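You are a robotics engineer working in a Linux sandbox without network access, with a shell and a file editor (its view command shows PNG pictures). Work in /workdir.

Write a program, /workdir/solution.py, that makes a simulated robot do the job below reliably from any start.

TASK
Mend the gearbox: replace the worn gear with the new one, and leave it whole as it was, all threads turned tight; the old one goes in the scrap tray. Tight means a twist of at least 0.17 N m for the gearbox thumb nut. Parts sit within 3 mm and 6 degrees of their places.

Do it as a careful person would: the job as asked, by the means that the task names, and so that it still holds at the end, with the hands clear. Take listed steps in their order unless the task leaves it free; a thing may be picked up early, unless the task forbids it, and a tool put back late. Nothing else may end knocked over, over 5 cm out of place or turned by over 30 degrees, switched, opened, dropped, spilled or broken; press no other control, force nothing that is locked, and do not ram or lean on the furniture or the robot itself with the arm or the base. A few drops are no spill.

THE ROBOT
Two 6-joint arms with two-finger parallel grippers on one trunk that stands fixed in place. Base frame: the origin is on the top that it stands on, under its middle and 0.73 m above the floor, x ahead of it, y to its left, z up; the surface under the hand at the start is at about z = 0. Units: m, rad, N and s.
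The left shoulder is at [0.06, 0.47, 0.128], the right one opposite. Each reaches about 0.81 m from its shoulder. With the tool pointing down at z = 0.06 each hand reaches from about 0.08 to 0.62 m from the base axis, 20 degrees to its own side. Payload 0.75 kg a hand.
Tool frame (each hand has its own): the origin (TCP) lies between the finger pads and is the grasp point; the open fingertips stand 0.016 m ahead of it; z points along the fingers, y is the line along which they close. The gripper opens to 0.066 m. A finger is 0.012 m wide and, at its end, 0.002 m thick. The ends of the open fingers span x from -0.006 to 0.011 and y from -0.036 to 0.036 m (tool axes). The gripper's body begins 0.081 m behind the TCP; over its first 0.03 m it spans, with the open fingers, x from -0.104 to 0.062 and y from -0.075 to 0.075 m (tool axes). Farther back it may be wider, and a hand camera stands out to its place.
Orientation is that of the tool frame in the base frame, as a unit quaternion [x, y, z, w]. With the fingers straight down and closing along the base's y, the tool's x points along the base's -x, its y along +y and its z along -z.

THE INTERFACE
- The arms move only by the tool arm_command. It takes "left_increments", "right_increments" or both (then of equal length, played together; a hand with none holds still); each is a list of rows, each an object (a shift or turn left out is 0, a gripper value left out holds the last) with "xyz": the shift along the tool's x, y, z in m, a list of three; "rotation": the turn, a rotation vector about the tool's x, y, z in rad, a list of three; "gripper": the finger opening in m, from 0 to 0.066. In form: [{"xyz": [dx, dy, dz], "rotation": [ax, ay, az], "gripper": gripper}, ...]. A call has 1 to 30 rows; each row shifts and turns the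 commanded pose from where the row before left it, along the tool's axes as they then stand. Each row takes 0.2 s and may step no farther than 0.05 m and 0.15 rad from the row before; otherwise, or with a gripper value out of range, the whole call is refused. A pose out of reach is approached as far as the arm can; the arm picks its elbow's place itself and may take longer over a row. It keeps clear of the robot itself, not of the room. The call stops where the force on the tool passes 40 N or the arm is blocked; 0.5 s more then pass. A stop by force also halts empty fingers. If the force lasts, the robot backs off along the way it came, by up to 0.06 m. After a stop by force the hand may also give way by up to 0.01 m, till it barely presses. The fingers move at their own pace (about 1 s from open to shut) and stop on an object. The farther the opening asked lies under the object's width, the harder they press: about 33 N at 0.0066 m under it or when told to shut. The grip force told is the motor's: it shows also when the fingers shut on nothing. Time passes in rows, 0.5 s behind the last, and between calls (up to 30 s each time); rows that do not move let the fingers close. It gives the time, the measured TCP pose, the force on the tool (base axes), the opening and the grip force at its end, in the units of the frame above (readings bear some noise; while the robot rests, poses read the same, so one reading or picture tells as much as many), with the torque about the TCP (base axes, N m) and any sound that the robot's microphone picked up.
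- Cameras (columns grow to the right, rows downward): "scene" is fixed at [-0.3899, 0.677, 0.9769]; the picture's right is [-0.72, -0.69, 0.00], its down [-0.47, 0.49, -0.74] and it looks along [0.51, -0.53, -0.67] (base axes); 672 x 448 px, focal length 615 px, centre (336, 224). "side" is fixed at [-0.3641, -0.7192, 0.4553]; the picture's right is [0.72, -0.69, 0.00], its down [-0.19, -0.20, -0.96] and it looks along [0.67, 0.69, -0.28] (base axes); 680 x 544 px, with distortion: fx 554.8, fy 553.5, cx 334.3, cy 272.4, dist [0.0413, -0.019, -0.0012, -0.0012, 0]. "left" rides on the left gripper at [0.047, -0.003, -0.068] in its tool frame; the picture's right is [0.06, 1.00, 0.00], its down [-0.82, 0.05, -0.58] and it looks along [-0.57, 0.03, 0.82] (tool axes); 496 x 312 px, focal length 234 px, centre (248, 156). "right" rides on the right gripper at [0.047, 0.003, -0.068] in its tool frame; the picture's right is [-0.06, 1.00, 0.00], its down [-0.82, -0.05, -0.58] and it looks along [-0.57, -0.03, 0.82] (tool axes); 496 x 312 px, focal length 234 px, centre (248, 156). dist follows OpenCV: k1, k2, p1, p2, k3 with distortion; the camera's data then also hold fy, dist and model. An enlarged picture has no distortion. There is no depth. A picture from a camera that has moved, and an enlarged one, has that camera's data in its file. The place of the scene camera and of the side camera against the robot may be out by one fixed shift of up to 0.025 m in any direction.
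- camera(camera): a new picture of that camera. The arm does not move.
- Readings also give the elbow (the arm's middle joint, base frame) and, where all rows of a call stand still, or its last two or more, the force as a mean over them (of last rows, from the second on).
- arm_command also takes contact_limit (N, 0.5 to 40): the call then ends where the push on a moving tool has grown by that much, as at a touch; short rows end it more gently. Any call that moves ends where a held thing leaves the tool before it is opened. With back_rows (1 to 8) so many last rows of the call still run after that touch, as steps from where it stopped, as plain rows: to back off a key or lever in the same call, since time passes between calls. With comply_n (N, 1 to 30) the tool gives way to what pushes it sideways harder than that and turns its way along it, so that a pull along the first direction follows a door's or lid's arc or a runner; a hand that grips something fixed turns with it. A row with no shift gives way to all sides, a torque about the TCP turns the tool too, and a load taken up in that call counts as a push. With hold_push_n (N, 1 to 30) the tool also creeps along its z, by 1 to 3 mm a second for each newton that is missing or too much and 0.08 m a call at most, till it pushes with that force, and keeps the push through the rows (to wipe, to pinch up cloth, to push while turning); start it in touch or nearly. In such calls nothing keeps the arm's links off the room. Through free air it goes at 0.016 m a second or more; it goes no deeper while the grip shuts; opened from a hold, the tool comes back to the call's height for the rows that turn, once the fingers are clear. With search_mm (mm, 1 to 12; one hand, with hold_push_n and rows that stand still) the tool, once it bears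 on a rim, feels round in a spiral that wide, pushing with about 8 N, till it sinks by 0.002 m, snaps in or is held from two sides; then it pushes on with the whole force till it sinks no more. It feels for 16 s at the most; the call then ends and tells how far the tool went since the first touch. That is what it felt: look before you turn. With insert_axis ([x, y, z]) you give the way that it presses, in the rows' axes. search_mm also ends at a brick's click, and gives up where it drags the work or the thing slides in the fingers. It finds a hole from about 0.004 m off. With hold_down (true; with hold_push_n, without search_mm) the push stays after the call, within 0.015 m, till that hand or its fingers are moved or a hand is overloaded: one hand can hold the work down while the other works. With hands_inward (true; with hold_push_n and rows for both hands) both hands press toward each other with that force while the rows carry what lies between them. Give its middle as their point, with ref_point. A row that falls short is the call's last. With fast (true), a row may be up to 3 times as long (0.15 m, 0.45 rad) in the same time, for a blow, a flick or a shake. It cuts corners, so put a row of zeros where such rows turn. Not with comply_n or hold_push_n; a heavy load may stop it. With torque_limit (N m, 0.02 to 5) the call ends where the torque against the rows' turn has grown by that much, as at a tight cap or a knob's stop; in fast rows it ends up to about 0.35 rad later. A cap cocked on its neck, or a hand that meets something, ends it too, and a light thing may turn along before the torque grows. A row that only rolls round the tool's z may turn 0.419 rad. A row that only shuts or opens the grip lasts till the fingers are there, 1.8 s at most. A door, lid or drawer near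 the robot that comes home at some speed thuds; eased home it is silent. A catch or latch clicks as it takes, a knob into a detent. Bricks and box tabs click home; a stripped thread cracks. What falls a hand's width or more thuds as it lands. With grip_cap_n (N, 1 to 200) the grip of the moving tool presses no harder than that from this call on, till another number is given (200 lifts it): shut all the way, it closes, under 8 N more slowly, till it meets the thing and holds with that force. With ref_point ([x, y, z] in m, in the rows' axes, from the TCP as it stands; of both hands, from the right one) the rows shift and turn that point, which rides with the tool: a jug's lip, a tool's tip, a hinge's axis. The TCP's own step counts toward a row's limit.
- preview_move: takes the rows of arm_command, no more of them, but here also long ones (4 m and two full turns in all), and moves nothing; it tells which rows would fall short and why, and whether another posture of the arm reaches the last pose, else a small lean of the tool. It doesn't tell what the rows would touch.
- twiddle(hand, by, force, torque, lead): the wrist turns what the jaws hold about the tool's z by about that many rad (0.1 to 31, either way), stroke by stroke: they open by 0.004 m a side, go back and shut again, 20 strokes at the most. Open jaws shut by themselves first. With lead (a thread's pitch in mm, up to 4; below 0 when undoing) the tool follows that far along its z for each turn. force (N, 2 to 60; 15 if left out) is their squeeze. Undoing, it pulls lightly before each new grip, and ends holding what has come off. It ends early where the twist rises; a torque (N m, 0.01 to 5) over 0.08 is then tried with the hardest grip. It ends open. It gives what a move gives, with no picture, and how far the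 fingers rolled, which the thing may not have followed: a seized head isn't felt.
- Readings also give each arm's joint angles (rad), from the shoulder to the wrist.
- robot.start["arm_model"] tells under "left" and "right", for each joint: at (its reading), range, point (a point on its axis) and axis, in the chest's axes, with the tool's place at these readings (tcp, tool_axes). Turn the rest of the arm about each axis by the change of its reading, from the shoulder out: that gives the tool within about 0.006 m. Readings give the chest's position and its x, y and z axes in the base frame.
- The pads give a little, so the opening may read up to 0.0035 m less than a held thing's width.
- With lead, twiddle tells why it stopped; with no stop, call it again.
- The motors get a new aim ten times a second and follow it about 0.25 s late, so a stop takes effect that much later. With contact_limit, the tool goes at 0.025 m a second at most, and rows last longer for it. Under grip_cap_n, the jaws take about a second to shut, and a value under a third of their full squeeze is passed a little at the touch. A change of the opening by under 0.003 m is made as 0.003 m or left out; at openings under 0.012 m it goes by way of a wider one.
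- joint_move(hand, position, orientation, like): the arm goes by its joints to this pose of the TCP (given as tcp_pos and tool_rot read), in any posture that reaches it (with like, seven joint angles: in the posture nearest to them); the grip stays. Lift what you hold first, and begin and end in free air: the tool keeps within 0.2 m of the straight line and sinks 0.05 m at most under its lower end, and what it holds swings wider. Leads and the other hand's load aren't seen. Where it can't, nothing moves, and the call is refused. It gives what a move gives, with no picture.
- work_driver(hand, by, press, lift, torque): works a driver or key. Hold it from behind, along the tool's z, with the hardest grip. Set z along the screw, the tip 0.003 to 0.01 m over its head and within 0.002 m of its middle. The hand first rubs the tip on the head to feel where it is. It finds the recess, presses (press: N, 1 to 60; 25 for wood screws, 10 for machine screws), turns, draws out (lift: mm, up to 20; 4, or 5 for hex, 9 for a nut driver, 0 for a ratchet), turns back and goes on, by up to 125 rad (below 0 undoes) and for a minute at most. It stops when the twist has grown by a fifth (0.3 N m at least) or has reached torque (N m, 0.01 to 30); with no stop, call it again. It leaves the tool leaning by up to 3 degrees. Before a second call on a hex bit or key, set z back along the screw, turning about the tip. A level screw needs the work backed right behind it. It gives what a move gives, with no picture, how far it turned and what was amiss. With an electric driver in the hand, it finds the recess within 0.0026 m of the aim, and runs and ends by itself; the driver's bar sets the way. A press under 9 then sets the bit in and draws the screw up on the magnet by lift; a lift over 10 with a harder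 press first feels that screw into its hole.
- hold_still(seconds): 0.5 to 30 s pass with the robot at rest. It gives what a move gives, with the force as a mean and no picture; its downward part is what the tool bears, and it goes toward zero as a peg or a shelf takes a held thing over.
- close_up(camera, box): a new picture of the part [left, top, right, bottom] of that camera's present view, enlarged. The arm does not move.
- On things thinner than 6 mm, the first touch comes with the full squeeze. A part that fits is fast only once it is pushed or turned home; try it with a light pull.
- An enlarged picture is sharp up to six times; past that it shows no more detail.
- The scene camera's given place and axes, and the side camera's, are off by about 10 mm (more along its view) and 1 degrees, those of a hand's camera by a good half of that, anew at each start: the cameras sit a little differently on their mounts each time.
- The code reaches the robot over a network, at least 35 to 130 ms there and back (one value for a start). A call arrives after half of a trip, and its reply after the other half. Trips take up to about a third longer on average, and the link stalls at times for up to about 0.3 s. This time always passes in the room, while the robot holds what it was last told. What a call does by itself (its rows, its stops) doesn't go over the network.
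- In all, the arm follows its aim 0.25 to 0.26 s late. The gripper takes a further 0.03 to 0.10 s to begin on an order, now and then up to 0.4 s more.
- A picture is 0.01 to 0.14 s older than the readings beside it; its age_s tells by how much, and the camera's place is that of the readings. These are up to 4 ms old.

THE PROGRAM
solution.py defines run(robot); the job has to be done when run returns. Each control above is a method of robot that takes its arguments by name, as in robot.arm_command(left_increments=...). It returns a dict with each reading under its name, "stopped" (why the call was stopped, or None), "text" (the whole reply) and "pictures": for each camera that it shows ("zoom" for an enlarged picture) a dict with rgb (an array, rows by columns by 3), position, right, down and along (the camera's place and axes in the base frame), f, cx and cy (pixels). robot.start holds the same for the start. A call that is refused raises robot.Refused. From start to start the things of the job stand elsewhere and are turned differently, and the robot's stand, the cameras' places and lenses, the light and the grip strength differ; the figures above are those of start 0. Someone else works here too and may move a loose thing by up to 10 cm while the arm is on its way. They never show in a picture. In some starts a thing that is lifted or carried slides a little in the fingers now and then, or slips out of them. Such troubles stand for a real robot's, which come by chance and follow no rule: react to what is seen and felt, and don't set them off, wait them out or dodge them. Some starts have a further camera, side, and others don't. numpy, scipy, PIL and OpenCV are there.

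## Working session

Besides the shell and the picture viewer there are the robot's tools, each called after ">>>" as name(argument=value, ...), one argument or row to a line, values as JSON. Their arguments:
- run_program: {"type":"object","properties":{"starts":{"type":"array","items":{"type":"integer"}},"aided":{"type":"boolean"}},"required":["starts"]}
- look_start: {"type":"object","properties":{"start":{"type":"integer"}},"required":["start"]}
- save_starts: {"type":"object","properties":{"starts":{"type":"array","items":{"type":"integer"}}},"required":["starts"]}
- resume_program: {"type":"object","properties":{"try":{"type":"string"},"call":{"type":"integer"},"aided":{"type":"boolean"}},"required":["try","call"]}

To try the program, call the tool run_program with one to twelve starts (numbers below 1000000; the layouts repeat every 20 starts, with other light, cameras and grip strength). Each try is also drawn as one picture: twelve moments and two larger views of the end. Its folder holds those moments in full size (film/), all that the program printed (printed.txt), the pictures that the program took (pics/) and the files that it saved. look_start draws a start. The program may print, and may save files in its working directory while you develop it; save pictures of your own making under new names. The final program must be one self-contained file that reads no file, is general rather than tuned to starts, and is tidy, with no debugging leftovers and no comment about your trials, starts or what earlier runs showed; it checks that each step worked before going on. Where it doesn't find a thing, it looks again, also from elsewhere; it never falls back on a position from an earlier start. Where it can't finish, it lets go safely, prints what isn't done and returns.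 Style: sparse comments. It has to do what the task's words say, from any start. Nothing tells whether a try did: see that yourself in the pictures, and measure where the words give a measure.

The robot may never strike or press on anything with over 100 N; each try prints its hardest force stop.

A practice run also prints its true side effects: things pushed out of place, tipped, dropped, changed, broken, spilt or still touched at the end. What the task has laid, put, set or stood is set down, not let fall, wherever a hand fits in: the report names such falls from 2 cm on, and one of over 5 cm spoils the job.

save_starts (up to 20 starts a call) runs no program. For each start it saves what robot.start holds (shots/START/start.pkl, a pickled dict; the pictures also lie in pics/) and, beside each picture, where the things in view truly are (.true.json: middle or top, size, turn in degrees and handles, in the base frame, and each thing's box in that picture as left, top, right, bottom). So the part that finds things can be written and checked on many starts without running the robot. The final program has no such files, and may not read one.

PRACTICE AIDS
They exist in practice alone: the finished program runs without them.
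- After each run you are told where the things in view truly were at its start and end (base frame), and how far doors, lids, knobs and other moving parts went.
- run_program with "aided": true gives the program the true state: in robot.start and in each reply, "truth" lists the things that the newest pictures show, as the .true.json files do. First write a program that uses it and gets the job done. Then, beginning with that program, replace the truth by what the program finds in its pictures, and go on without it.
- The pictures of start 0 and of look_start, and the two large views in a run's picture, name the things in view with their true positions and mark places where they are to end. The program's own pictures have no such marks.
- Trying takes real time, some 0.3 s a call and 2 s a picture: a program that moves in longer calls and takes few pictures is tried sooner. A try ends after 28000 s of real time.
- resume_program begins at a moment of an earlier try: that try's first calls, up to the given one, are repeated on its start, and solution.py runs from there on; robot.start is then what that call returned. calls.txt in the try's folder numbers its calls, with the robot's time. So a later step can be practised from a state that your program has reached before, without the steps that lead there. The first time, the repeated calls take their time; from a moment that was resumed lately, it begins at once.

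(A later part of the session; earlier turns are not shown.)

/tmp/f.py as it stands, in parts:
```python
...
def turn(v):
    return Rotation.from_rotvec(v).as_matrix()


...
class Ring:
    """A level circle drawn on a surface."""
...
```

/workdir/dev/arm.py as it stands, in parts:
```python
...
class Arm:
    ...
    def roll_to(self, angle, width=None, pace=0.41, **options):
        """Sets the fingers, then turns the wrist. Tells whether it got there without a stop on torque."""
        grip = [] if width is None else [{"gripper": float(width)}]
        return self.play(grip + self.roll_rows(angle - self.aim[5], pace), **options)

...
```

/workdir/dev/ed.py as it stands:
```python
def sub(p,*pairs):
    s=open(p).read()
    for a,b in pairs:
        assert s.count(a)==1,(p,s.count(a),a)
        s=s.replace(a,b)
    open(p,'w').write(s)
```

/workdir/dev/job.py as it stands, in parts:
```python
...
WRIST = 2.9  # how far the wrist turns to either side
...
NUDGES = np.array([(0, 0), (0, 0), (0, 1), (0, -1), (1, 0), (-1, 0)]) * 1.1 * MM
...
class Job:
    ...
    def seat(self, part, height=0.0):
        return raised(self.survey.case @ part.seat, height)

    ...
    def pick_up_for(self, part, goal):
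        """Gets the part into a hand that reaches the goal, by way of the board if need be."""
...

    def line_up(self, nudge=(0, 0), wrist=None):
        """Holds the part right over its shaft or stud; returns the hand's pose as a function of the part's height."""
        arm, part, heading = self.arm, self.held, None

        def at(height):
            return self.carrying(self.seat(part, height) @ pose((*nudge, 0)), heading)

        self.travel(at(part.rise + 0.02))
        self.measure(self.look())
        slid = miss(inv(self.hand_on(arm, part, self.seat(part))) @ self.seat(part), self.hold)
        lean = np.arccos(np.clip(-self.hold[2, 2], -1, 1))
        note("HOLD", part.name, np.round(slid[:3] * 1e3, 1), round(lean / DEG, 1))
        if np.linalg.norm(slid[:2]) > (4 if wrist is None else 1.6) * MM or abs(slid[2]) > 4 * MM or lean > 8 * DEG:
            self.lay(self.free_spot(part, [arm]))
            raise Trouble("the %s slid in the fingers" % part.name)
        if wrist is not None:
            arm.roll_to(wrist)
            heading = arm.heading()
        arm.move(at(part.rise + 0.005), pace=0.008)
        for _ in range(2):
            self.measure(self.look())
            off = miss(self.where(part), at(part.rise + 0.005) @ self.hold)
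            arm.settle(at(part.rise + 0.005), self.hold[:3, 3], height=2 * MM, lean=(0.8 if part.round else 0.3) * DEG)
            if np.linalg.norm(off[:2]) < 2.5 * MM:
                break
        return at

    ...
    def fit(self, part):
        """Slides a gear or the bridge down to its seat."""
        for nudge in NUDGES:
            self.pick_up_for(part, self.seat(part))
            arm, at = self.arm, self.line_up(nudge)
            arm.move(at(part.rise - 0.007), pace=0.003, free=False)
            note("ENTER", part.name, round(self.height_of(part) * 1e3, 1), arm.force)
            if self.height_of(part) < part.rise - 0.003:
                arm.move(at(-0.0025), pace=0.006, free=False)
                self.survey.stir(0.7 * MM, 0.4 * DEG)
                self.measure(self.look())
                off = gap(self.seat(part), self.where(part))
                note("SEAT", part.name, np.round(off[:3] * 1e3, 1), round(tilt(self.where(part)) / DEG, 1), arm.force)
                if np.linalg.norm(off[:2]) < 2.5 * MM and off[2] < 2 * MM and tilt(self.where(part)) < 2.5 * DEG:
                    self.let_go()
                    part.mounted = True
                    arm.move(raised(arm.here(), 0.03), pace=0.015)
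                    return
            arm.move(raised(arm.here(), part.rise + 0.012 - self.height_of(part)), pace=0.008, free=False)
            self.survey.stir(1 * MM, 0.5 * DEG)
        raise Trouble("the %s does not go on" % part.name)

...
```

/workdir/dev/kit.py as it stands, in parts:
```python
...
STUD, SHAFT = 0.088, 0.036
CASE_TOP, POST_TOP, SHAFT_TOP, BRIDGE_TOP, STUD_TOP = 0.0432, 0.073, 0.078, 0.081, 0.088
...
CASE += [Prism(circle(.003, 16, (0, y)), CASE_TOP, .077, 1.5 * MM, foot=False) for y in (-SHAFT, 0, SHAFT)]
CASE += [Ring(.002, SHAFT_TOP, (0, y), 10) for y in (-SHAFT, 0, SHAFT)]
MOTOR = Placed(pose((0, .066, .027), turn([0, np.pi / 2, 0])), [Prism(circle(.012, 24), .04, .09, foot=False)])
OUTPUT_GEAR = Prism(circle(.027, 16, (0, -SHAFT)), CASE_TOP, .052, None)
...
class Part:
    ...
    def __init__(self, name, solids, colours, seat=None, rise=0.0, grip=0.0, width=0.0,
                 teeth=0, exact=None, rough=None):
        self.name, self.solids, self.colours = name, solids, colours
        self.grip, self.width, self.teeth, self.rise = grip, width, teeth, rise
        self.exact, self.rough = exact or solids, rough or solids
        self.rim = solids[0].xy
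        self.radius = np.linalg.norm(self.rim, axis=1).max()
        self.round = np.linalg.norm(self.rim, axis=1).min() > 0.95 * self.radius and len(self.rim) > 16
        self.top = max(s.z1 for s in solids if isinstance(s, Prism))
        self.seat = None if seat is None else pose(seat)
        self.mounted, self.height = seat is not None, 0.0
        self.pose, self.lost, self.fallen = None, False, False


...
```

```bash
cd /workdir; python3 - <<'E'
import sys; sys.path.insert(0,'dev')
from ed import sub
sub('dev/kit.py',
 ("CASE += [Ring(.002, SHAFT_TOP, (0, y), 10) for y in (-SHAFT, 0, SHAFT)]\n",
  "CASE += [Ring(.002, SHAFT_TOP, (0, y), 10) for y in (-SHAFT, 0, SHAFT)] + [Ring(.0032, .0525, (0, .066), 24)]\n"),
 ("        self.pose, self.lost, self.fallen = None, False, False\n",
  "        self.pose, self.lost, self.fallen, self.tries = None, False, False, 0\n"))
sub('dev/job.py',
 ("""    def line_up(self, nudge=(0, 0), wrist=None):
        \"\"\"Holds the part right over its shaft or stud; returns the hand's pose as a function of the part's height.\"\"\"
        arm, part, heading = self.arm, self.held, None
""","""    def line_up(self, wrist=None):
        \"\"\"Holds the part right over its shaft or stud; returns the hand's pose as a function of the part's height.

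        After misses, the aim goes a little to each side in turn.
        \"\"\"
        arm, part, heading = self.arm, self.held, None
        nudge = NUDGES[part.tries % len(NUDGES)]
"""),
 ("""        if wrist is not None:
            arm.roll_to(wrist)
            heading = arm.heading()
""","""        part.tries += 1
        if wrist is not None:
            arm.roll_to(wrist)
            heading = arm.heading()
"""),
 ("""        for nudge in NUDGES:
            self.pick_up_for(part, self.seat(part))
            arm, at = self.arm, self.line_up(nudge)
""","""        for _ in NUDGES:
            self.pick_up_for(part, self.seat(part))
            arm, at = self.arm, self.line_up()
"""),
 ("""        for nudge in NUDGES:
            self.pick_up_for(nut, self.seat(nut))
            arm, at = self.arm, self.line_up(nudge, WRIST)
""","""        for _ in NUDGES:
            self.pick_up_for(nut, self.seat(nut))
            arm, at = self.arm, self.line_up(WRIST)
"""))
E
grep -n "line_up\|NUDGES" dev/*.py | grep -v final_032; cat dev/mock.py; time python3 dev/mock.py 0 1 2 3
```

```text
dev/job.py:13:NUDGES = np.array([(0, 0), (0, 0), (0, 1), (0, -1), (1, 0), (-1, 0)]) * 1.1 * MM
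dev/job.py:468:    def line_up(self, wrist=None):
dev/job.py:474:        nudge = NUDGES[part.tries % len(NUDGES)]
dev/job.py:505:        for _ in NUDGES:
dev/job.py:507:            arm, at = self.arm, self.line_up()
dev/job.py:592:        for _ in NUDGES:
dev/job.py:594:            arm, at = self.arm, self.line_up(WRIST)
"""Kinematic stand-in for logic, reach and clearance checks."""
import sys,pickle,json,os; sys.path.insert(0,'/workdir/dev')
import devlog; devlog.show=lambda *a,**k:None; devlog.checkpoint=lambda j,i,n='':devlog.note('=== STEP',n,j.robot.t)
import job as JM, arm as AM
from job import *
class Mock:
    Refused=Exception
    def __init__(s,n):
        s.start=pickle.load(open(f'/workdir/shots/{n}/start.pkl','rb')); s.state={k:v for k,v in s.start.items() if k!='pictures'}; s.t=0; s.pics=0; s.calls=0
        s.C={h:pose(s.start[h+'_tcp_pos'],Rotation.from_quat(s.start[h+'_tool_rot']).as_matrix()) for h in('left','right')}
        s.truth={o['name']:o for o in json.load(open(f'/workdir/shots/{n}/pics/000_scene.true.json'))['things']}
        s.q=None; s.worst=[]; s.nut={}; s.minroom=(1,''); s.far=0
    def arm_command(s,torque_limit=None,**k):
        (key,rows),=k.items(); h=key.split('_')[0]; J=s.job; a=[x for x in J.arms if x.side==h][0]; q=a.q.copy(); stop=None; s.calls+=1
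        assert 1<=len(rows)<=30
        for r in rows:
            x=np.r_[r.get('xyz',[0,0,0]),r.get('rotation',[0,0,0])].astype(float)
            assert np.linalg.norm(x[:3])<=.05 and np.linalg.norm(x[3:])<=(.419 if not x[:5].any() else .15),x
            s.C[h]=s.C[h]@step(x); q0=q; q=a.chain.solve(s.C[h],q); T=a.chain.forward(q)[0]; e=np.abs(miss(T,s.C[h])).max(); s.t+=.2
            if e>2e-3: s.worst.append((round(s.t),round(e,3),np.round(T[:3,3],3)))
            s.far=max(s.far,apart(T[:3,3],a.shoulder))
            if 'gripper' in r:
                w=r['gripper']
                if w==0:
                    p=min((p for p in J.parts if p is not J.tray and not p.lost),key=lambda p:np.linalg.norm(apply(J.where(p),UP*p.grip)-T[:3,3])); w=p.width-.001; s.gripped=p
                else: s.gripped=None
                if len(r)==1: s.t+=.6
                s.state[h+'_width']=w
            p=getattr(s,'gripped',None)
            if p in J.nuts and not x[:5].any() and T[2,3]<.108:
                s.nut[p]=s.nut.get(p,0)+(q[5]-q0[5])/6.283*MM; s.nut[p]=min(s.nut[p],THREAD+1e-5)
                if torque_limit and s.nut[p]<0: stop='torque'; break
            if J.survey.case is not None:
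                near=min((p for p in J.parts if not p.lost and p is not J.tray),key=lambda p:np.linalg.norm(J.where(p)[:3,3]-T[:3,3]))
                if apart(T[:3,3],J.survey.case[:3,3])>.1 or T[2,3]>.125:
                  if not near.mounted or T[2,3]>.125:
                    d=room(J.obstacles(J.held or near,J.tray),apply(T,hand_points(s.state[h+'_width'])))
                    if d<s.minroom[0]: s.minroom=(round(d,4),round(s.t),np.round(T[:3,3],3))
        s.t+=.6
        j=np.zeros(7); j[JOINTS]=q*a.chain.sense
        s.state.update({h+'_tcp_pos':T[:3,3],h+'_tool_rot':Rotation.from_matrix(T[:3,:3]).as_quat(),h+'_joint angles':j,'stopped':stop,'clock':round(s.t,1),h+'_moment':[0,0,-s.nut.get(p,0)/MM*6.283*.5 if p in J.nuts else 0]})
        return dict(s.state)
class MJob(Job):
    def look(s,needed=True): s.robot.pics+=1
    def see(s,part,guess,cov,view=None,enough=0):
        s.robot.pics+=view is None and bool(part.teeth or not(s.held is part or part.mounted))
        if part in s.nuts and cov[0,0]<(.5*MM)**2 and cov[2,2]>(2*MM)**2:
            h=s.robot.nut[part]; return s.seat(part,h+(.004 if h>THREAD else 0))
        return guess
    def overview(s): return None
    def find_gearbox(s):
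        g=np.array(s.robot.truth['bearing bridge']['centre'])*[1,1,0]; s.survey.case=pose(g)
        next(s.lookouts([g],g)); s.survey.restart(pose(g)); s.case_lost=False
    def hunt(s,part):
        if part is s.tray: T=s.survey.case@pose((0,.178,.009))
        else: o=s.robot.truth['new gear']; T=pose(np.array(o['centre'])-[0,0,.0095],turn([o['tilt']*DEG,0,0]))
        next(s.lookouts([T[:3,3]],T[:3,3])); part.pose,part.lost=T,False
    def lay(s,T):
        s.robot.laid.append('%s:%s(%d,%d)'%(s.arm.side[0],s.held.name.split()[0],*((inv(s.survey.case)@T)[:2,3]*1e3))); Job.lay(s,T)
AM.PLAY[:]=1e-5
AM.Friction.learn=lambda *a:None
Arm.picture=lambda s:None
Arm.see_fingers=lambda s:setattr(s,"sureness",1)
if __name__=='__main__':
    os.chdir('/tmp')
    for n in map(int,sys.argv[1:]) if sys.argv[1:] else range(20):
        open('log.txt','w'); r=Mock(n); r.laid=[]; J=r.job=MJob(r); J.work()
        print(n,'t',round(r.t),'calls',r.calls,'pics',r.pics,'far %.3f'%r.far,'room',r.minroom,'short',r.worst[:2],' '.join(r.laid))
The gearbox is mended.
0 t 561 calls 232 pics 113 far 0.536 room (np.float64(0.0151), 97, array([0.265, 0.155, 0.022])) short [] l:thumb(90,120) r:thumb(0,-149) l:bridge(150,90) l:middle(90,10) l:worn(0,178) r:new(90,-59)
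The gearbox is mended.
1 t 551 calls 226 pics 108 far 0.518 room (np.float64(0.0232), 190, array([ 0.275, -0.165,  0.022])) short [] l:thumb(110,120) r:thumb(50,-149) r:bridge(110,-79) r:middle(-29,-159) l:worn(0,178)
The gearbox is mended.
2 t 533 calls 222 pics 107 far 0.545 room (np.float64(0.0064), 241, array([0.175, 0.063, 0.036])) short [] r:thumb(40,-149) r:thumb(160,-199) r:bridge(100,-79) r:middle(150,60) r:worn(0,178)
The gearbox is mended.
3 t 552 calls 227 pics 108 far 0.518 room (np.float64(0.0218), 208, array([ 0.325, -0.113,  0.021])) short [] l:thumb(110,120) r:thumb(-89,-139) r:bridge(100,-79) r:middle(-9,-159) l:worn(0,178)
real	0m44.671s
user	0m42.754s
sys	0m2.076s
```

```bash
cd /workdir; cat dev/arm.py
```

```text
from vis import *
from devlog import note
from scipy.linalg import block_diag
#<
JOINTS = [0, 1, 3, 4, 5, 6]
PLAY = np.array([3, 17.5, 8.5, 4, 5, 3.5]) * 1e-3
LEVERS = np.array([0.3, 0.3, 0.2, 0.1, 0.1, 0.01])
STRETCH = 0.6
UP = np.array([0, 0, 1.0])


class Trouble(Exception):
    """A step went wrong and may be tried again."""


def downward(yaw):
    """Fingers down; the hand camera looks toward the heading yaw."""
    return turn([0, 0, yaw]) @ np.diag([-1.0, 1, -1])


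def miss(A, B):
    """Shift and turn from pose A to pose B, in the outer axes."""
    return np.r_[B[:3, 3] - A[:3, 3], Rotation.from_matrix(B[:3, :3] @ A[:3, :3].T).as_rotvec()]


def shifted(T, x):
    return pose(T[:3, 3] + x[:3], turn(x[3:]) @ T[:3, :3] if len(x) > 3 else T[:3, :3])


def raised(T, by):
    return shifted(T, UP * by)


def hand_points(opening):
    """Points on the outside of the fingers, the camera and the gripper's body, in the tool frame."""
    fingers = [(x, side * (opening / 2 + 0.002 + 0.385 * h), 0.0145 - h) for h in np.arange(0, 0.09, 0.012)
               for x in (-0.003 - 0.31 * h, 0.002, 0.008 + 0.22 * h) for side in (-1, 1)]
    camera = [(x, y, -0.05) for x in (0.03, 0.055, 0.08) for y in (-0.025, 0, 0.025)]
    body = [(x, y, -0.081) for x in (-0.104, -0.02, 0.062) for y in (-0.075, 0, 0.075)]
    return np.array(fingers + camera + body)


class Chain:
    def __init__(self, model, chest):
        self.tool = chest @ pose(model["tcp"], Rotation.from_matrix(np.array(model["tool_axes"]).T).as_matrix())
        axes = np.array(model["axis"])[JOINTS] @ chest[:3, :3].T
        self.sense = np.r_[np.ones(5), -np.sign(axes[5] @ self.tool[:3, 2])]
        self.axes = axes * (self.sense / np.linalg.norm(axes, axis=1))[:, None]
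        self.zero = np.array(model["at"])[JOINTS] * self.sense
        self.range = np.array(model["range"])[JOINTS]
        self.points = apply(chest, np.array(model["point"])[JOINTS])

    def forward(self, q):
        T, points, axes = np.eye(4), [], []
        for point, axis, R in zip(self.points, self.axes, turn(self.axes * (q - self.zero)[:, None])):
            points.append(apply(T, point))
            axes.append(T[:3, :3] @ axis)
            T = T @ pose(point - R @ point, R)
        T = T @ self.tool
        return T, np.vstack([np.cross(axes, T[:3, 3] - np.array(points)).T, np.array(axes).T])

    def solve(self, goal, q):
        for _ in range(40):
            T, J = self.forward(q)
            e = miss(T, goal)
            if np.abs(e).max() < 1e-6:
                break
            dq = np.linalg.solve(J.T @ J + 1e-5 * np.eye(6), J.T @ e)
            q = np.clip(q + dq / max(1, np.abs(dq).max() / 0.3), self.range[:, 0] + 0.03, self.range[:, 1] - 0.03)
        return q


class Friction:
    """Learns where each joint's aim rests, and how far it has to lead before the joint slides."""

    def __init__(self):
        self.rest, self.play = np.zeros(6), PLAY.copy()
        self.cov = np.tile(np.diag([4e-3, 1.2e-3]) ** 2, (6, 1, 1))

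    def doubt(self, amount):
        self.cov[:, 0, 0] += np.square(amount)

    def learn(self, way, lag, travel):
        self.doubt(8e-4 + 0.01 * np.minimum(travel, 0.5) + 0.02 * min(travel @ LEVERS, 0.2))
        self.cov[:, 1, 1] += 1.3e-4 ** 2
        for j in np.flatnonzero(way):
            h = np.array([1, way[j]])
            gain = self.cov[j] @ h / (h @ self.cov[j] @ h + (1.4e-3 + 0.03 * min(travel[j], 0.05)) ** 2)
            change = gain * (lag[j] - self.rest[j] - way[j] * self.play[j])
            self.rest[j] += change[0]
            self.play[j] = np.clip(self.play[j] + change[1], 0.5 * PLAY[j], 2 * PLAY[j])
            self.cov[j] -= np.outer(gain, h @ self.cov[j])


class Arm:
    """One arm. Poses given to it and told by it are true ones, in the base frame."""

    def __init__(self, robot, side):
        self.robot, self.side = robot, side
        start = robot.start
        self.chain = Chain(start["arm_model"][side], pose(start["chest position"], np.array(start["chest axes"]).T))
        self.shoulder = self.chain.points[1]
        self.friction, self.bias = Friction(), np.zeros(12)
        self.take(start)
        self.aim = self.q.copy()
        self.lens = View(start["pictures"][side])
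        self.told_mount = inv(self.lens.told) @ self.reading
        self.fingers, self.mount, self.sureness = self.told_mount, self.told_mount, 0
        self.last_look, self.rolled, self.parked = self.q, False, False

    def see_fingers(self):
        """Sees where the fingers truly are before the hand's camera."""
        shots = []
        for width in (0.03, 0.066):
            self.grip(width)
            shots.append((self.picture(), self.width))
        X, share = find_fingers(shots, self.told_mount)
        note("FINGERS", self.side, round(share, 2), np.round(gap(self.told_mount, X)[:3] * 1e3, 1))
        if share > self.sureness:
            if not self.sureness or np.linalg.norm(gap(self.fingers, X)[:3]) > 2 * MM:
                self.fingers = self.mount = X
            self.sureness = share

    def cover(self):
        return finger_cover(self.fingers, self.width)

    def take(self, reply):
        s = self.side
        self.reply, self.clock = reply, reply["clock"]
        self.width, self.force = reply[s + "_width"], np.array(reply[s + "_contact_force"])
        self.reading = pose(reply[s + "_tcp_pos"], Rotation.from_quat(reply[s + "_tool_rot"]).as_matrix())
        self.q = self.chain.solve(self.reading, np.array(reply[s + "_joint angles"])[JOINTS] * self.chain.sense)

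    def error(self, q):
        """How far the hand truly is from its reading."""
        return self.chain.forward(q)[1] @ self.bias[:6] + self.bias[6:]

    def here(self):
        return shifted(self.reading, self.error(self.q))

    def eye(self):
        return self.here() @ inv(self.mount)

    def heading(self):
        R = self.here()
        return np.arctan2(-R[1, 0], -R[0, 0])

    def slack(self, T):
        """How much farther the arm could stretch with the hand at T."""
        wrist = apply(shifted(T, -self.error(self.q)), apply(inv(self.chain.tool), self.chain.points[4]))
        return STRETCH - np.linalg.norm(wrist - self.shoulder)

    def within_reach(self, T):
        inward = (self.shoulder - T[:3, 3]) * [1, 1, 0]
        return shifted(T, inward / np.linalg.norm(inward) * 1.3 * max(0.003 - self.slack(T), 0))

    def joints_for(self, goal, q=None):
        q = self.q if q is None else q
        for _ in range(2):
            q = self.chain.solve(shifted(goal, -self.error(q)), q)
        return q

    def roll_for(self, goal):
        return self.joints_for(goal, np.r_[self.q[:5], 0])[5]

    def rows(self, aims):
        """Turns joint aims into rows of tool steps."""
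        rows, last = [], self.chain.forward(self.aim)[0]
        for q in aims:
            T = self.chain.forward(q)[0]
            x = gap(last, T)
            n = int(max(np.linalg.norm(x[:3]) / 0.049, np.linalg.norm(x[3:]) / 0.149)) + 1
            for k in range(n):
                xyz = turn(-x[3:] * k / n) @ x[:3] / n
                rows.append({"xyz": np.round(xyz, 6).tolist(), "rotation": np.round(x[3:] / n, 6).tolist()})
            last = T
        self.aim = np.array(aims[-1])
        return rows

    def roll_rows(self, by, most=0.41):
        """Rows that turn the wrist by so much, anticlockwise seen from behind the hand."""
        n = int(abs(by) / most) + 1
        self.aim[5] += by
        return [{"rotation": [0, 0, -by / n]} for _ in range(n)]

    def roll_to(self, angle, width=None, pace=0.41, **options):
        """Sets the fingers, then turns the wrist. Tells whether it got there without a stop on torque."""
        grip = [] if width is None else [{"gripper": float(width)}]
        return self.play(grip + self.roll_rows(angle - self.aim[5], pace), **options)

    def play(self, rows, **options):
        self.parked = False
        for i in range(0, len(rows), 30):
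            try:
                self.take(self.robot.arm_command(**{self.side + "_increments": rows[i:i + 30]}, **options))
            except self.robot.Refused as refusal:
                self.aim = self.q + self.friction.rest
                raise Trouble(str(refusal))
            why = self.reply["stopped"]
            if why:
                note("    STOP", self.clock, why)
                self.aim = self.q.copy()
                self.friction.rest[:] = 0
                self.friction.doubt(0.004 + PLAY)
                if options and "torque" in why:
                    return False
                raise Trouble(why.split(";")[0])
        return True

    def follow(self, path, width=None, free=True):
        """Leads the joints along a path, taking up each one's friction play, and then eases off."""
        friction = self.friction
        aims, last, way, run = [], self.q, np.zeros(6), np.zeros(6)
        for q in path:
            going = np.abs(q - last) > 5e-4
            run = np.where(going & (np.sign(q - last) != way), 0, run) + going * np.abs(q - last)
            way = np.where(going, np.sign(q - last), way)
            last = np.where(going, q, last)
            aims.append(last + friction.rest + way * friction.play)
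        rows = self.rows(aims + [aims[-1], last + friction.rest])
        if width is not None:
            rows[0]["gripper"] = float(width)
        self.play(rows)
        note("    went", self.clock, len(rows), np.round((last - path[0]) * 1e3, 1), "short", np.round((last - self.q) * 1e3, 1), "rest", np.round(friction.rest * 1e3, 1), "play", np.round(friction.play * 1e3, 1))
        if free:
            friction.learn(way, aims[-1] - self.q, run)

    def line(self, goal, pace=0.03, start=None, q=None):
        """Joint path of a straight move that starts and ends softly."""
        A = self.here() if start is None else start
        q = self.q if q is None else q
        x = miss(A, goal)
        a, b = miss(self.chain.forward(q)[0], A), self.error(self.joints_for(goal, q))
        n = int(np.ceil(1.25 * max(np.linalg.norm(x[:3]) / pace, np.linalg.norm(x[3:]) / 0.14, 1e-6)))
        path = []
        for t in np.arange(1, n + 1) / n:
            t = 0.3 * t + 0.7 * t * t * (3 - 2 * t)
            T = shifted(shifted(A, t * x), -(a + t * (b - a)))
            last, q = q, self.chain.solve(T, q)
            if np.abs(miss(self.chain.forward(q)[0], T)).max() > 0.01 or np.abs(q - last).max() > 0.5:
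                raise Trouble("the arm can't go that way")
            path.append(q)
        return path

    def move(self, *goals, pace=0.03, **options):
        path, start = [], None
        for goal in goals:
            if self.slack(goal) < -0.005:
                raise Trouble("a place is out of reach")
            path += self.line(goal, pace, start, path[-1] if path else None)
            start = goal
        self.follow(path, **options)

    def settle(self, goal, point=(0, 0, 0), side=0.4 * MM, height=1.2 * MM, lean=0.5 * DEG):
        """Creeps until a point of the tool is at its place, moving as few joints as possible."""
        goal, lever = goal @ pose(point), goal[:3, :3] @ point
        scale = 1 / np.array([side, side, height, lean, lean, lean])
        for attempt in range(14):
            e = miss(self.here() @ pose(point), goal) * scale
            note("    settle", self.side, np.round(e / scale / ([MM] * 3 + [DEG] * 3), 1))
            if max(np.hypot(e[0], e[1]), abs(e[2]), np.hypot(e[3], e[4]), abs(e[5])) < 1 + 0.02 * attempt ** 2:
                return
            J = self.chain.forward(self.q)[1]
            J = np.vstack([J[:3] + np.cross(J[3:].T, lever).T, J[3:]]) * scale[:, None]
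            options = []
            for code in range(1, 64):
                used = (code >> np.arange(6)) & 1 > 0
                dq = np.zeros(6)
                dq[used] = np.linalg.lstsq(J[:, used], e, rcond=None)[0]
                options.append((((J @ dq - e) ** 2).sum() + ((J * 8e-4)[:, used] ** 2).sum(), code, dq))
            dq = min(options)[2]
            self.follow([self.q + dq / max(1, np.abs(dq).max() / 0.1)])
        raise Trouble("the hand does not get to its place")

    def grip(self, width):
        self.play([{"gripper": float(width)}])

    def picture(self):
        return View(self.robot.camera(camera=self.side)["pictures"][self.side])

    def close_up(self, point, zoom):
        """An enlarged picture round a point of the camera's frame."""
        half = self.lens.size / 2 / min(zoom, 6)
        middle = np.clip(self.lens.project(point), half, self.lens.size - half)
        box = [int(round(b)) for b in np.r_[middle - half, middle + half]]
        return View(self.robot.close_up(camera=self.side, box=box)["pictures"]["zoom"])


class Survey:
    """A Kalman filter for the gearbox's place, each arm's reading error and its camera's mount."""

    def __init__(self, arms):
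        self.case, self.arms = None, arms
        one = [np.eye(6) * 0.012 ** 2, spread(6, 6, 5, 2.5, 2.5, 2.5), spread(2.5, 1.2, 0.05, 0.4, 0.4, 0.02)]
        self.cov = block_diag(np.zeros((3, 3)), *one, *one)

    def restart(self, case):
        self.case = case
        self.cov[:3], self.cov[:, :3] = 0, 0
        self.stir(12 * MM, 2.5 * DEG)

    def stir(self, shift, twist):
        self.cov[:3, :3] += np.diag([shift, shift, twist]) ** 2

    def slot(self, arm):
        return 3 + 18 * self.arms.index(arm)

    def doubt(self, arm, cov):
        i = self.slot(arm) + 6
        self.cov[i:i + 6, i:i + 6] += cov

    def effect(self, arm):
        """How the state's errors show in the hand's pose as seen against the gearbox."""
        T, J = arm.here(), arm.chain.forward(arm.q)[1]
        d, i = T[:3, 3] - self.case[:3, 3], self.slot(arm)
        H = np.zeros((6, len(self.cov)))
        H[[0, 1, 5, 0, 1], [0, 1, 2, 2, 2]] = -1, -1, -1, d[1], -d[0]
        H[:, i:i + 18] = np.c_[J, np.eye(6), -np.kron(np.eye(2), T[:3, :3])]
        return H

    def expect(self, arm):
        """The gearbox's pose in the camera's frame, and its covariance."""
        travel = np.abs(arm.q - arm.last_look) @ LEVERS
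        arm.last_look = arm.q
        self.doubt(arm, spread(1, 1, 1, .35, .35, .35) * (0.02 + travel / 0.1))
        T, H = arm.here(), self.effect(arm)
        H = np.kron(np.eye(2), T[:3, :3].T) @ H
        return arm.mount @ inv(T) @ self.case, moved(H @ self.cov @ H.T, inv(T) @ self.case)

    def learn(self, arm, X, cov):
        T, H = self.case @ inv(X) @ arm.mount, self.effect(arm)
        A = np.kron(np.eye(2), T[:3, :3])
        noise = A @ moved(cov, inv(self.case) @ T) @ A.T + spread(.1, .1, .1, .05, .05, .05)
        gain = self.cov @ H.T @ np.linalg.inv(H @ self.cov @ H.T + noise)
        x = gain @ miss(arm.here(), T)
        self.cov -= gain @ H @ self.cov
        self.cov = (self.cov + self.cov.T) / 2
        self.case = shifted(self.case, np.array([x[0], x[1], 0, 0, 0, x[2]]))
        for each in self.arms:
            i = self.slot(each)
            each.bias = each.bias + x[i:i + 12]
            each.mount = each.mount @ step(x[i + 12:i + 18])
```

```bash
cd /workdir; cat dev/vis.py
```

```text
import numpy as np
import cv2
from scipy.spatial.transform import Rotation
#<
MM = 1e-3
DEG = np.pi / 180


def pose(p=(0, 0, 0), R=None):
    T = np.eye(4)
    T[:3, 3] = p
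    if R is not None:
        T[:3, :3] = R
    return T


def turn(v):
    return Rotation.from_rotvec(v).as_matrix()


def spin(angle):
    return pose(R=turn([0, 0, angle]))


def align(a, b):
    """The least turn that takes direction a to direction b."""
    axis = np.cross(a, b)
    return turn(axis / max(np.linalg.norm(axis), 1e-9) * np.arctan2(np.linalg.norm(axis), np.dot(a, b)))


def tilt(T):
    return np.arccos(np.clip(T[2, 2], -1, 1))


def apart(a, b):
    """Level distance."""
    return np.linalg.norm(np.asarray(a)[..., :2] - np.asarray(b)[..., :2], axis=-1)


def inv(T):
    return pose(-T[:3, :3].T @ T[:3, 3], T[:3, :3].T)


def apply(T, P):
    return np.asarray(P) @ T[:3, :3].T + T[:3, 3]


def step(x):
    return pose(x[:3], turn(x[3:]))


def gap(A, B):
    """The step that leads from pose A to pose B, in A's axes."""
    D = inv(A) @ B
    return np.r_[D[:3, 3], Rotation.from_matrix(D[:3, :3]).as_rotvec()]


def spread(*sigma):
    """Covariance from mm (three) and degrees (three)."""
    return np.diag((np.array(sigma, float) * ([MM] * 3 + [DEG] * 3)) ** 2)


def moved(cov, T):
    """A step's covariance, told in the frame that stands at T in the old one."""
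    R, p = T[:3, :3].T, T[:3, 3]
    A = np.block([[R, R @ np.cross(p, np.eye(3))], [np.zeros((3, 3)), R]])
    return A @ cov @ A.T


def strokes(a, b, pitch):
    """Points and directions along the segments a-b."""
    a, b = np.atleast_2d(a), np.atleast_2d(b)
    length = np.linalg.norm(b - a, axis=1)
    n = np.maximum(1, np.round(length / pitch)).astype(int)
    i = np.repeat(np.arange(len(a)), n)
    t = (np.arange(len(i)) - np.repeat(np.cumsum(n) - n, n) + 0.5) / n[i]
    return np.c_[a[i] + t[:, None] * (b - a)[i], (b - a)[i] / length[i, None]]


def level(xy, z):
    return np.c_[xy, np.full(len(xy), z)]


def circle(r, n, at=(0, 0)):
    a = np.arange(n) * 2 * np.pi / n
    return np.c_[np.cos(a), np.sin(a)] * r + at


class Prism:
    """An upright convex solid. With pitch None it only hides things."""

    def __init__(self, outline, z0, z1, pitch=2 * MM, foot=True):
        self.xy, self.z0, self.z1 = np.array(outline, float), z0, z1
        self.pitch, self.foot = pitch, foot
        side = np.roll(self.xy, -1, 0) - self.xy
        self.normal = np.c_[side[:, 1], -side[:, 0]] / np.linalg.norm(side, axis=1)[:, None]
        self.offset = (self.normal * self.xy).sum(1)

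    def edges(self, eye):
        if self.pitch is None:
            return np.zeros((0, 6))
        a, b = self.xy, np.roll(self.xy, -1, 0)
        front = self.normal @ eye[:2] > self.offset
        sharp = (self.normal * np.roll(self.normal, 1, 0)).sum(1) < 0.5
        up = (front != np.roll(front, 1)) | (front & sharp)
        out = [strokes(level(a, self.z1), level(b, self.z1), self.pitch),
               strokes(level(a[up], self.z0), level(a[up], self.z1), self.pitch)]
        if self.foot:
            out.append(strokes(level(a[front], self.z0), level(b[front], self.z0), self.pitch))
        return np.vstack(out)

    def hides(self, P, eye, margin):
        d = eye - P
        N = np.vstack([level(self.normal, 0), [0, 0, 1], [0, 0, -1]])
        room = np.r_[self.offset, self.z1, -self.z0] + margin - P @ N.T
        rate = d @ N.T
        t = room / np.where(np.abs(rate) < 1e-9, 1e-9, rate)
        enter = np.where(rate < 0, t, 0).max(1)
        return np.maximum(enter, 0.004) < np.where(rate > -1e-9, t, 1).min(1)

    def distance(self, P):
        beside = (P[..., :2] @ self.normal.T - self.offset).max(-1)
        over = np.maximum(P[..., 2] - self.z1, self.z0 - P[..., 2])
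        return np.where((beside > 0) & (over > 0), np.hypot(beside, over), np.maximum(beside, over))


class Ring:
    """A level circle drawn on a surface."""

    def __init__(self, r, z, at=(0, 0), n=20):
        xy = circle(r / np.cos(np.pi / n), n, at)
        self.samples = strokes(level(xy, z), level(np.roll(xy, -1, 0), z), 1.0)

    def edges(self, eye):
        return self.samples

    def hides(self, P, eye, margin):
        return np.zeros(len(P), bool)


class Teeth(Ring):
    """A level toothed outline. A tooth's half widths at root and tip are given as parts of the pitch."""

    def __init__(self, count, z, root, tip, widths=(0.36, 0.13), every=1):
        a = (np.arange(count)[:, None] + [-widths[0], -widths[1], widths[1], widths[0]]).ravel() * 2 * np.pi / count
        P = level(np.c_[np.cos(a), np.sin(a)] * np.tile([root, tip, tip, root], count)[:, None], z)
        self.samples = strokes(P, np.roll(P, -1, 0), 1.0)[::every]


class Placed:
    """Solids that stand at a pose of their own. If not drawn, they only hide things."""

    def __init__(self, T, solids, drawn=True):
        self.T, self.back, self.solids, self.drawn = T, inv(T), solids, drawn

    def edges(self, eye):
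        if not self.drawn:
            return np.zeros((0, 6))
        E = outline(self.solids, apply(self.back, eye))
        return np.c_[apply(self.T, E[:, :3]), E[:, 3:] @ self.T[:3, :3].T]

    def hides(self, P, eye, margin):
        P, eye = apply(self.back, P), apply(self.back, eye)
        return np.any([s.hides(P, eye, margin if self.drawn else 1.5 * MM) for s in self.solids], 0)

    def distance(self, P):
        P = apply(self.back, P)
        return np.min([s.distance(P) for s in self.solids if hasattr(s, "distance")], 0)


def outline(solids, eye):
    """The edge samples of a thing that can be seen from eye."""
    parts = [s.edges(eye) for s in solids]
    E = np.vstack(parts)
    owner = np.repeat(np.arange(len(solids)), [len(p) for p in parts])
    seen = np.ones(len(E), bool)
    for i, s in enumerate(solids):
        seen &= ~(s.hides(E[:, :3], eye, -0.1 * MM) & (owner != i))
    return E[seen]


class View:
    """One picture, with its camera's data and its edges."""

    def __init__(self, picture):
        self.rgb = picture["rgb"]
        self.f = picture["f"]
        self.centre = np.array([picture["cx"], picture["cy"]]) - 0.5
        self.told = pose(picture["position"], Rotation.from_matrix(
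            np.array([picture["right"], picture["down"], picture["along"]]).T).as_matrix())
        self.size = np.array(self.rgb.shape[1::-1])
        self.img = cv2.GaussianBlur(self.rgb.astype(np.float32), (0, 0), 0.7)
        gx = cv2.Sobel(self.img, cv2.CV_32F, 1, 0) / 8
        gy = cv2.Sobel(self.img, cv2.CV_32F, 0, 1) / 8
        xx, yy, xy = (gx * gx).sum(2), (gy * gy).sum(2), (gx * gy).sum(2)
        self.grain = max(float(np.sqrt(np.percentile(xx + yy, 40))), 0.5)
        self.floor = 2 * self.grain + 0.04 * cv2.blur(self.img.mean(2), (7, 7))
        self.field = np.dstack([xx - yy, 2 * xy]) / (xx + yy + 4 * self.floor ** 2)[..., None]
        self.blurred, self.tints = {}, {}

    def project(self, P):
        return P[..., :2] / np.maximum(P[..., 2:], 1e-3) * self.f + self.centre

    def inside(self, uv, border=2):
        return ((uv > border) & (uv < self.size - 1 - border)).all(-1)

    def sample(self, image, uv):
        flat = uv.reshape(-1, uv.shape[-2], 2).astype(np.float32)
        out = cv2.remap(image, flat, None, cv2.INTER_LINEAR, borderMode=cv2.BORDER_REPLICATE)
        return out.reshape(uv.shape[:-1] + image.shape[2:])

    def draw(self, X, E):
        """Pixel, unit normal and the normal shift per pose step of each edge sample."""
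        P, T = apply(X, E[:, :3]), E[:, 3:6] @ X[:3, :3].T
        z = np.maximum(P[:, 2:], 1e-3)
        t = T[:, :2] - P[:, :2] / z * T[:, 2:]
        n = np.c_[-t[:, 1], t[:, 0]] / np.maximum(np.linalg.norm(t, axis=1), 1e-9)[:, None]
        g = np.c_[n, -(n * P[:, :2] / z).sum(1)] * self.f / z @ X[:3, :3]
        return self.project(P), n, np.c_[g, np.cross(E[:, :3], g)]

    def agreement(self, uv, n, blur):
        if blur not in self.blurred:
            self.blurred[blur] = cv2.GaussianBlur(self.field, (0, 0), blur) * np.float32(np.hypot(1, blur / 1.5))
        F = self.sample(self.blurred[blur], uv)
        nx, ny = n[..., 0], n[..., 1]
        return (F[..., 0] * (nx * nx - ny * ny) + F[..., 1] * 2 * nx * ny) * self.inside(uv, 0)

    def tint(self, name):
        """How well each pixel has the named colour, from 0 to 1."""
        if name not in self.tints:
            r, g, b = np.log(self.img + 8).transpose(2, 0, 1)
            shade = np.log(cv2.blur(self.img[..., 1], (101, 101)) + 8) - g
            grey = np.minimum(0.45 - (r - b), 0.45 - (b - r)) / 0.2
            value = {"blue": (b - r - 0.2) / 0.3, "red": (r - g - 0.5) / 0.3, "yellow": (g - b - 0.7) / 0.3,
                     "brown": 1 - grey, "grey": grey, "white": np.minimum(grey, (0.4 - shade) / 0.3),
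                     "dark": (shade - 0.15) / 0.4, "black": np.minimum(grey + 0.5, (shade - 0.15) / 0.4)}[name]
            self.tints[name] = np.clip(value, 0, 1)
        return self.tints[name]

    def candidates(self, uv, n, reach):
        """Offsets along the normals at which edges lie, and how sure each one is."""
        s = np.arange(-reach - 2, reach + 3)
        line = uv[:, None] + s[None, :, None] * n[:, None]
        t = np.c_[n[:, 1], -n[:, 0]][:, None]
        profile = sum(self.sample(self.img, line + k * t) for k in (-1, 0, 1)) / 3
        g = np.linalg.norm(profile[:, 2:] - profile[:, :-2], axis=2) / 2
        a, b, c = g[:, :-2], g[:, 1:-1], g[:, 2:]
        peak = (b >= a) & (b > c) & self.inside(line[:, 2:-2])
        where = s[2:-2] + np.clip(0.5 * (a - c) / np.minimum(a - 2 * b + c, -1e-6), -0.5, 0.5)
        sure = b ** 2 / (b ** 2 + self.sample(self.floor, line[:, 2:-2]) ** 2 * 2)
        aligned = np.clip(self.agreement(line[:, 2:-2].swapaxes(0, 1), n, 0.7).T * 2, 0, 1)
        return where, peak * sure * aligned


def visible(view, X, shape, cover):
    """A shape's edge samples in the picture. cover(P) tells which points of the camera's frame other things hide."""
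    E = outline(shape, inv(X)[:3, 3])
    P = apply(X, E[:, :3])
    keep = (P[:, 2] > 0.02) & view.inside(view.project(P))
    if cover is not None:
        keep[keep] = ~cover(P[keep])
    return E[keep]


def search(view, X, shape, cov, cover=None, keep=4):
    """Likely poses near X, found by drawing ever narrower random guesses."""
    rng = np.random.default_rng(0)
    E = visible(view, X, shape, cover)
    if len(E) < 10:
        return [X]
    E = E[::max(1, len(E) // 250)]
    _, n, J = view.draw(X, E)
    root = np.linalg.cholesky(cov)
    width = np.sqrt(((J @ root) ** 2).sum(1).mean())
    pool = rng.normal(size=(4000, 6)) * 1.2
    for k in range(5):
        blur = float(np.clip(np.round(width / 3 / 1.7 ** k), 1, 8))
        x = pool @ root.T
        P = np.einsum("kij,nj->kni", turn(x[:, 3:]), E[:, :3]) + x[:, None, :3]
        score = view.agreement(view.project(apply(X, P)), n, blur).mean(1) - 0.004 * (pool ** 2).sum(1)
        best = pool[np.argsort(-score)[:40]]
        pool = np.vstack([best, np.repeat(best, 30, 0) + rng.normal(size=(1200, 6)) * 0.3 / 1.5 ** k])
    found = []
    for b in best:
        if all(np.abs(J @ root @ (b - o)).mean() > 1 for o in found):
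            found.append(b)
    return [X @ step(root @ b) for b in found[:keep]]


class Fit:
    def __init__(self, X, cov, hits, count):
        self.X, self.cov, self.hits, self.count, self.share = X, cov, hits, count, hits / max(count, 1)


def refine(view, shape, cover, X, prior, cov):
    """Fits a thing's pose in the camera frame to the picture's edges."""
    weight = np.linalg.inv(cov)
    for width in (3, 2, 1.2, 0.8):
        E = visible(view, X, shape, cover)
        if not len(E):
            return Fit(prior, cov, 0, 0)
        uv, n, J = view.draw(X, E)
        D, W = view.candidates(uv, n, int(2.5 * width) + 1)
        x, off = np.zeros(6), gap(X, prior)
        trust = 0.5 / width ** 2
        for _ in range(6):
            p = W * np.exp(-0.5 * ((D - (J @ x)[:, None]) / width) ** 2)
            p /= p.sum(1, keepdims=True) + 0.2
            H = trust * (J * p.sum(1)[:, None]).T @ J + weight
            x = np.linalg.solve(H, trust * J.T @ (p * D).sum(1) + weight @ off)
        X = X @ step(x)
    hits = (W * np.exp(-0.5 * ((D - (J @ x)[:, None]) / 0.7) ** 2)).max(1).sum()
    return Fit(X, np.linalg.inv(H), hits, len(J))


def locate(view, shape, prior, cov, cover=None, rough=None, twists=(0,)):
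    weight = np.linalg.inv(cov)
    guesses = [prior] + search(view, prior, rough or shape, cov, cover)
    fits = [refine(view, shape, cover, X @ spin(a), prior, cov) for X in guesses for a in twists]
    return max(fits, key=lambda f: f.hits - gap(prior, f.X) @ weight @ gap(prior, f.X))


def facing(X):
    """How squarely a thing's top faces the camera."""
    return -(X[..., :3, 2] * X[..., :3, 3]).sum(-1) / np.linalg.norm(X[..., :3, 3], axis=-1)


def colouring(view, X, patches):
    """How well the (colour, points, weight) patches of a thing match the picture, for each of many poses."""
    score = 0
    for name, points, weight in patches:
        uv = view.project(points @ X[:, :3, :3].swapaxes(1, 2) + X[:, None, :3, 3])
        score = score + weight * (view.sample(view.tint(name), uv) * view.inside(uv, 0)).mean(1)
    return score


def rate(view, X, patches, shape, blur):
    """How well a thing's colours and upper edges match the picture, for each of many poses."""
    score = colouring(view, X, patches)
    if shape:
        E = outline(shape, np.array([0, 0, 1.0]))
        E = E[::max(1, len(E) // 60)]
        a, b = (view.project(P @ X[:, :3, :3].swapaxes(1, 2) + X[:, None, :3, 3])
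                for P in (E[:, :3], E[:, :3] + MM * E[:, 3:]))
        n = (b - a)[..., ::-1] * [-1, 1] / (np.linalg.norm(b - a, axis=2)[..., None] + 1e-9)
        score = score + 1.5 * view.agreement(a, n, blur).mean(1)
    return score


def sweep(view, eye, places, patches, shape=None, blur=1, cover=None, keep=4):
    """Those of many places that match best, with their scores."""
    X = inv(eye) @ places
    shown = (X[:, 2, 3] > 0.03) & view.inside(view.project(X[:, :3, 3]))
    if cover is not None:
        shown[shown] = ~cover(X[shown, :3, 3])
    places, X = places[shown], X[shown]
    score = np.zeros(len(X))
    for i in range(0, len(X), 8000):
        score[i:i + 8000] = rate(view, X[i:i + 8000], patches, shape, blur)
    found = []
    while len(found) < keep and len(score):
        i = np.argmax(score)
        found.append((places[i], score[i]))
        others = apart(places[:, :3, 3], places[i, :3, 3]) > 0.02
        places, score = places[others], score[others]
    return found


def polish(view, eye, T, cov, patches, shape, blur):
    """The best match near T, leaning any way."""
    rng = np.random.default_rng(0)
    X = (inv(eye) @ T)[None]
    for k in range(6):
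        x = rng.multivariate_normal(np.zeros(6), cov / 2 ** k, 3000)
        D = np.tile(np.eye(4), (len(x), 1, 1))
        D[:, :3, :3], D[:, :3, 3] = turn(x[:, 3:]), x[:, :3]
        X = np.vstack([X, X[rng.integers(len(X), size=len(x))] @ D])
        X = X[np.argsort((facing(X) < 0.3) - rate(view, X, patches, shape, blur))[:40]]
    return eye @ X[0]


def scatter(centre, radius, pitch, yaws=(0,)):
    """Upright poses on a level grid round a point."""
    g = np.arange(-radius, radius + pitch / 2, pitch)
    x, y = (a.ravel() for a in np.meshgrid(g, g))
    xy = np.c_[x, y][np.hypot(x, y) <= radius]
    T = np.repeat([spin(a) for a in yaws], len(xy), 0)
    T[:, :3, 3] = np.tile(level(xy, 0) + centre, (len(yaws), 1))
    return T


FINGER = np.array([[18.87, 17.78, -28], [9.58, 1.46, 14.49], [9.58, -0.08, 14.49],
                   [-0.37, -0.08, 14.49], [-12.19, 2.68, -24]]) * MM


def finger_lines(width):
    return [(FINGER + [0, width / 2, 0]) * [1, side, 1] for side in (-1, 1)]


class Fingers(Ring):
    def __init__(self, width):
        self.samples = np.vstack([strokes(F[:-1], F[1:], 1.2 * MM) for F in finger_lines(width)])


def find_fingers(shots, told):
    """The tool's pose before its camera, and how well it fits, from a (view, opening) pair each for narrow and wide."""
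    cov = moved(spread(6, 6, 11, .5, .5, .5), told)
    shots = [(view, [Fingers(width)]) for view, width in shots]
    guesses = [X for view, shape in shots for X in search(view, told, shape, cov, keep=6)]
    best = told, 0
    for X in guesses:
        narrow, wide = (refine(view, shape, None, X, told, cov) for view, shape in shots)
        share = (narrow.share + wide.share) / 2 - max(np.linalg.norm(gap(narrow.X, wide.X)[:3]) - 3 * MM, 0) / 0.02
        if share > best[1]:
            best = wide.X, share
    return best


def finger_cover(tool_in_camera, width):
    """Tells which points of the camera frame lie behind a finger or just beside it."""
    scale, half = 200, 260
    mask = np.zeros((2 * half, 2 * half), np.uint8)
    for side, F in zip((-1, 1), finger_lines(width)):
        P = apply(tool_in_camera, F)
        uv = P[:, :2] / P[:, 2:]
        far = uv[4] + 3 * (uv[4] - uv[3])
        shoulder = uv[0] + 0.3 * (uv[0] - uv[1])
        polygon = np.vstack([uv, far, far + [3 * side, 0], shoulder + [3 * side, 0], shoulder])
        cv2.fillPoly(mask, [np.round(polygon * scale + half).astype(np.int32)], 1)
    mask[half + int(0.62 * scale):] = 1
    mask = cv2.dilate(mask, np.ones((5, 5), np.uint8))

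    def cover(P):
        ij = np.clip(np.round(P[:, :2] / P[:, 2:] * scale + half), 0, 2 * half - 1).astype(int)
        return mask[ij[:, 1], ij[:, 0]] > 0
    return cover


def rounded(hx, hy, r, n=4):
    a = np.linspace(0, np.pi / 2, n)
    return np.vstack([np.c_[np.cos(a + k * np.pi / 2), np.sin(a + k * np.pi / 2)] * r + np.array(s) * [hx - r, hy - r]
                      for k, s in enumerate([(1, 1), (-1, 1), (-1, -1), (1, -1)])])


def oblong(x0, x1, y0, y1):
    return [(x0, y0), (x1, y0), (x1, y1), (x0, y1)]
```

```bash
cd /workdir; python3 dev/build.py dev; cat solution.py; ls runs | tail -5; cat dev/summ.py
```

```text
import sys
sys.path.insert(0,'/workdir/dev')
from job import *
import job
from devlog import Rec
def run(robot):
    job.run(Rec(robot))
036_start224
036_start225
036_start226
036_start227
036_start228
"""summary of a batch: python3 dev/summ.py 018"""
import sys,glob,re
for d in sorted(glob.glob('/workdir/runs/%s_*'%sys.argv[1])):
    try: L=open(d+'/log.txt').read().split('\n')
    except FileNotFoundError: continue
    steps=[l for l in L if l.startswith('=== STEP')]
    print('##',d.split('/')[-1],' '.join(l.split('clock')[1].split()[0].split('.')[0] for l in steps))
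    step=0
    for l in L:
        if l.startswith('=== STEP'): step=l.split()[2]
        if re.match(r'TROUBLE|REGRIP|CRASH|UNMEAS|HOLD|SEAT|ENTER|PULL|LAY|NUT|SCRAP|TIGHTEN|    STOP',l):
            w=re.sub(r' +',' ',l); n=[float(x) for x in re.findall(r'-?\d+\.?\d*(?:e-?\d+)?',l)]
            odd=True
            if l.startswith('HOLD'): odd=max(map(abs,n[:3]))>1.5 or n[3]>3
            if l.startswith('SEAT'): odd=max(map(abs,n[:3]))>1.5 or n[3]>1.5
            if l.startswith('ENTER'): odd=n[0]>(31 if 'gear' in l else 11 if 'bridge' in l else 6.5)
            if l.startswith('PULL'): odd='None' in l or (n[1]>6)!=(n[2]>7.55)
            if l.startswith('LAY'): odd=abs(n[4])>2.5
            if l.startswith('NUT'): odd='None' in l or (len(n)>1 and abs(n[0]-n[1])>1.2)
            if l.startswith('SCRAP'): odd=max(map(abs,n[:2]))>6
            if l.startswith('TIGHTENED'): odd=n[3]!=1.8 or n[2]>15
            if 'STOP' in l: odd='torque' not in l
            if odd: print('  ',step,w[:150])
```

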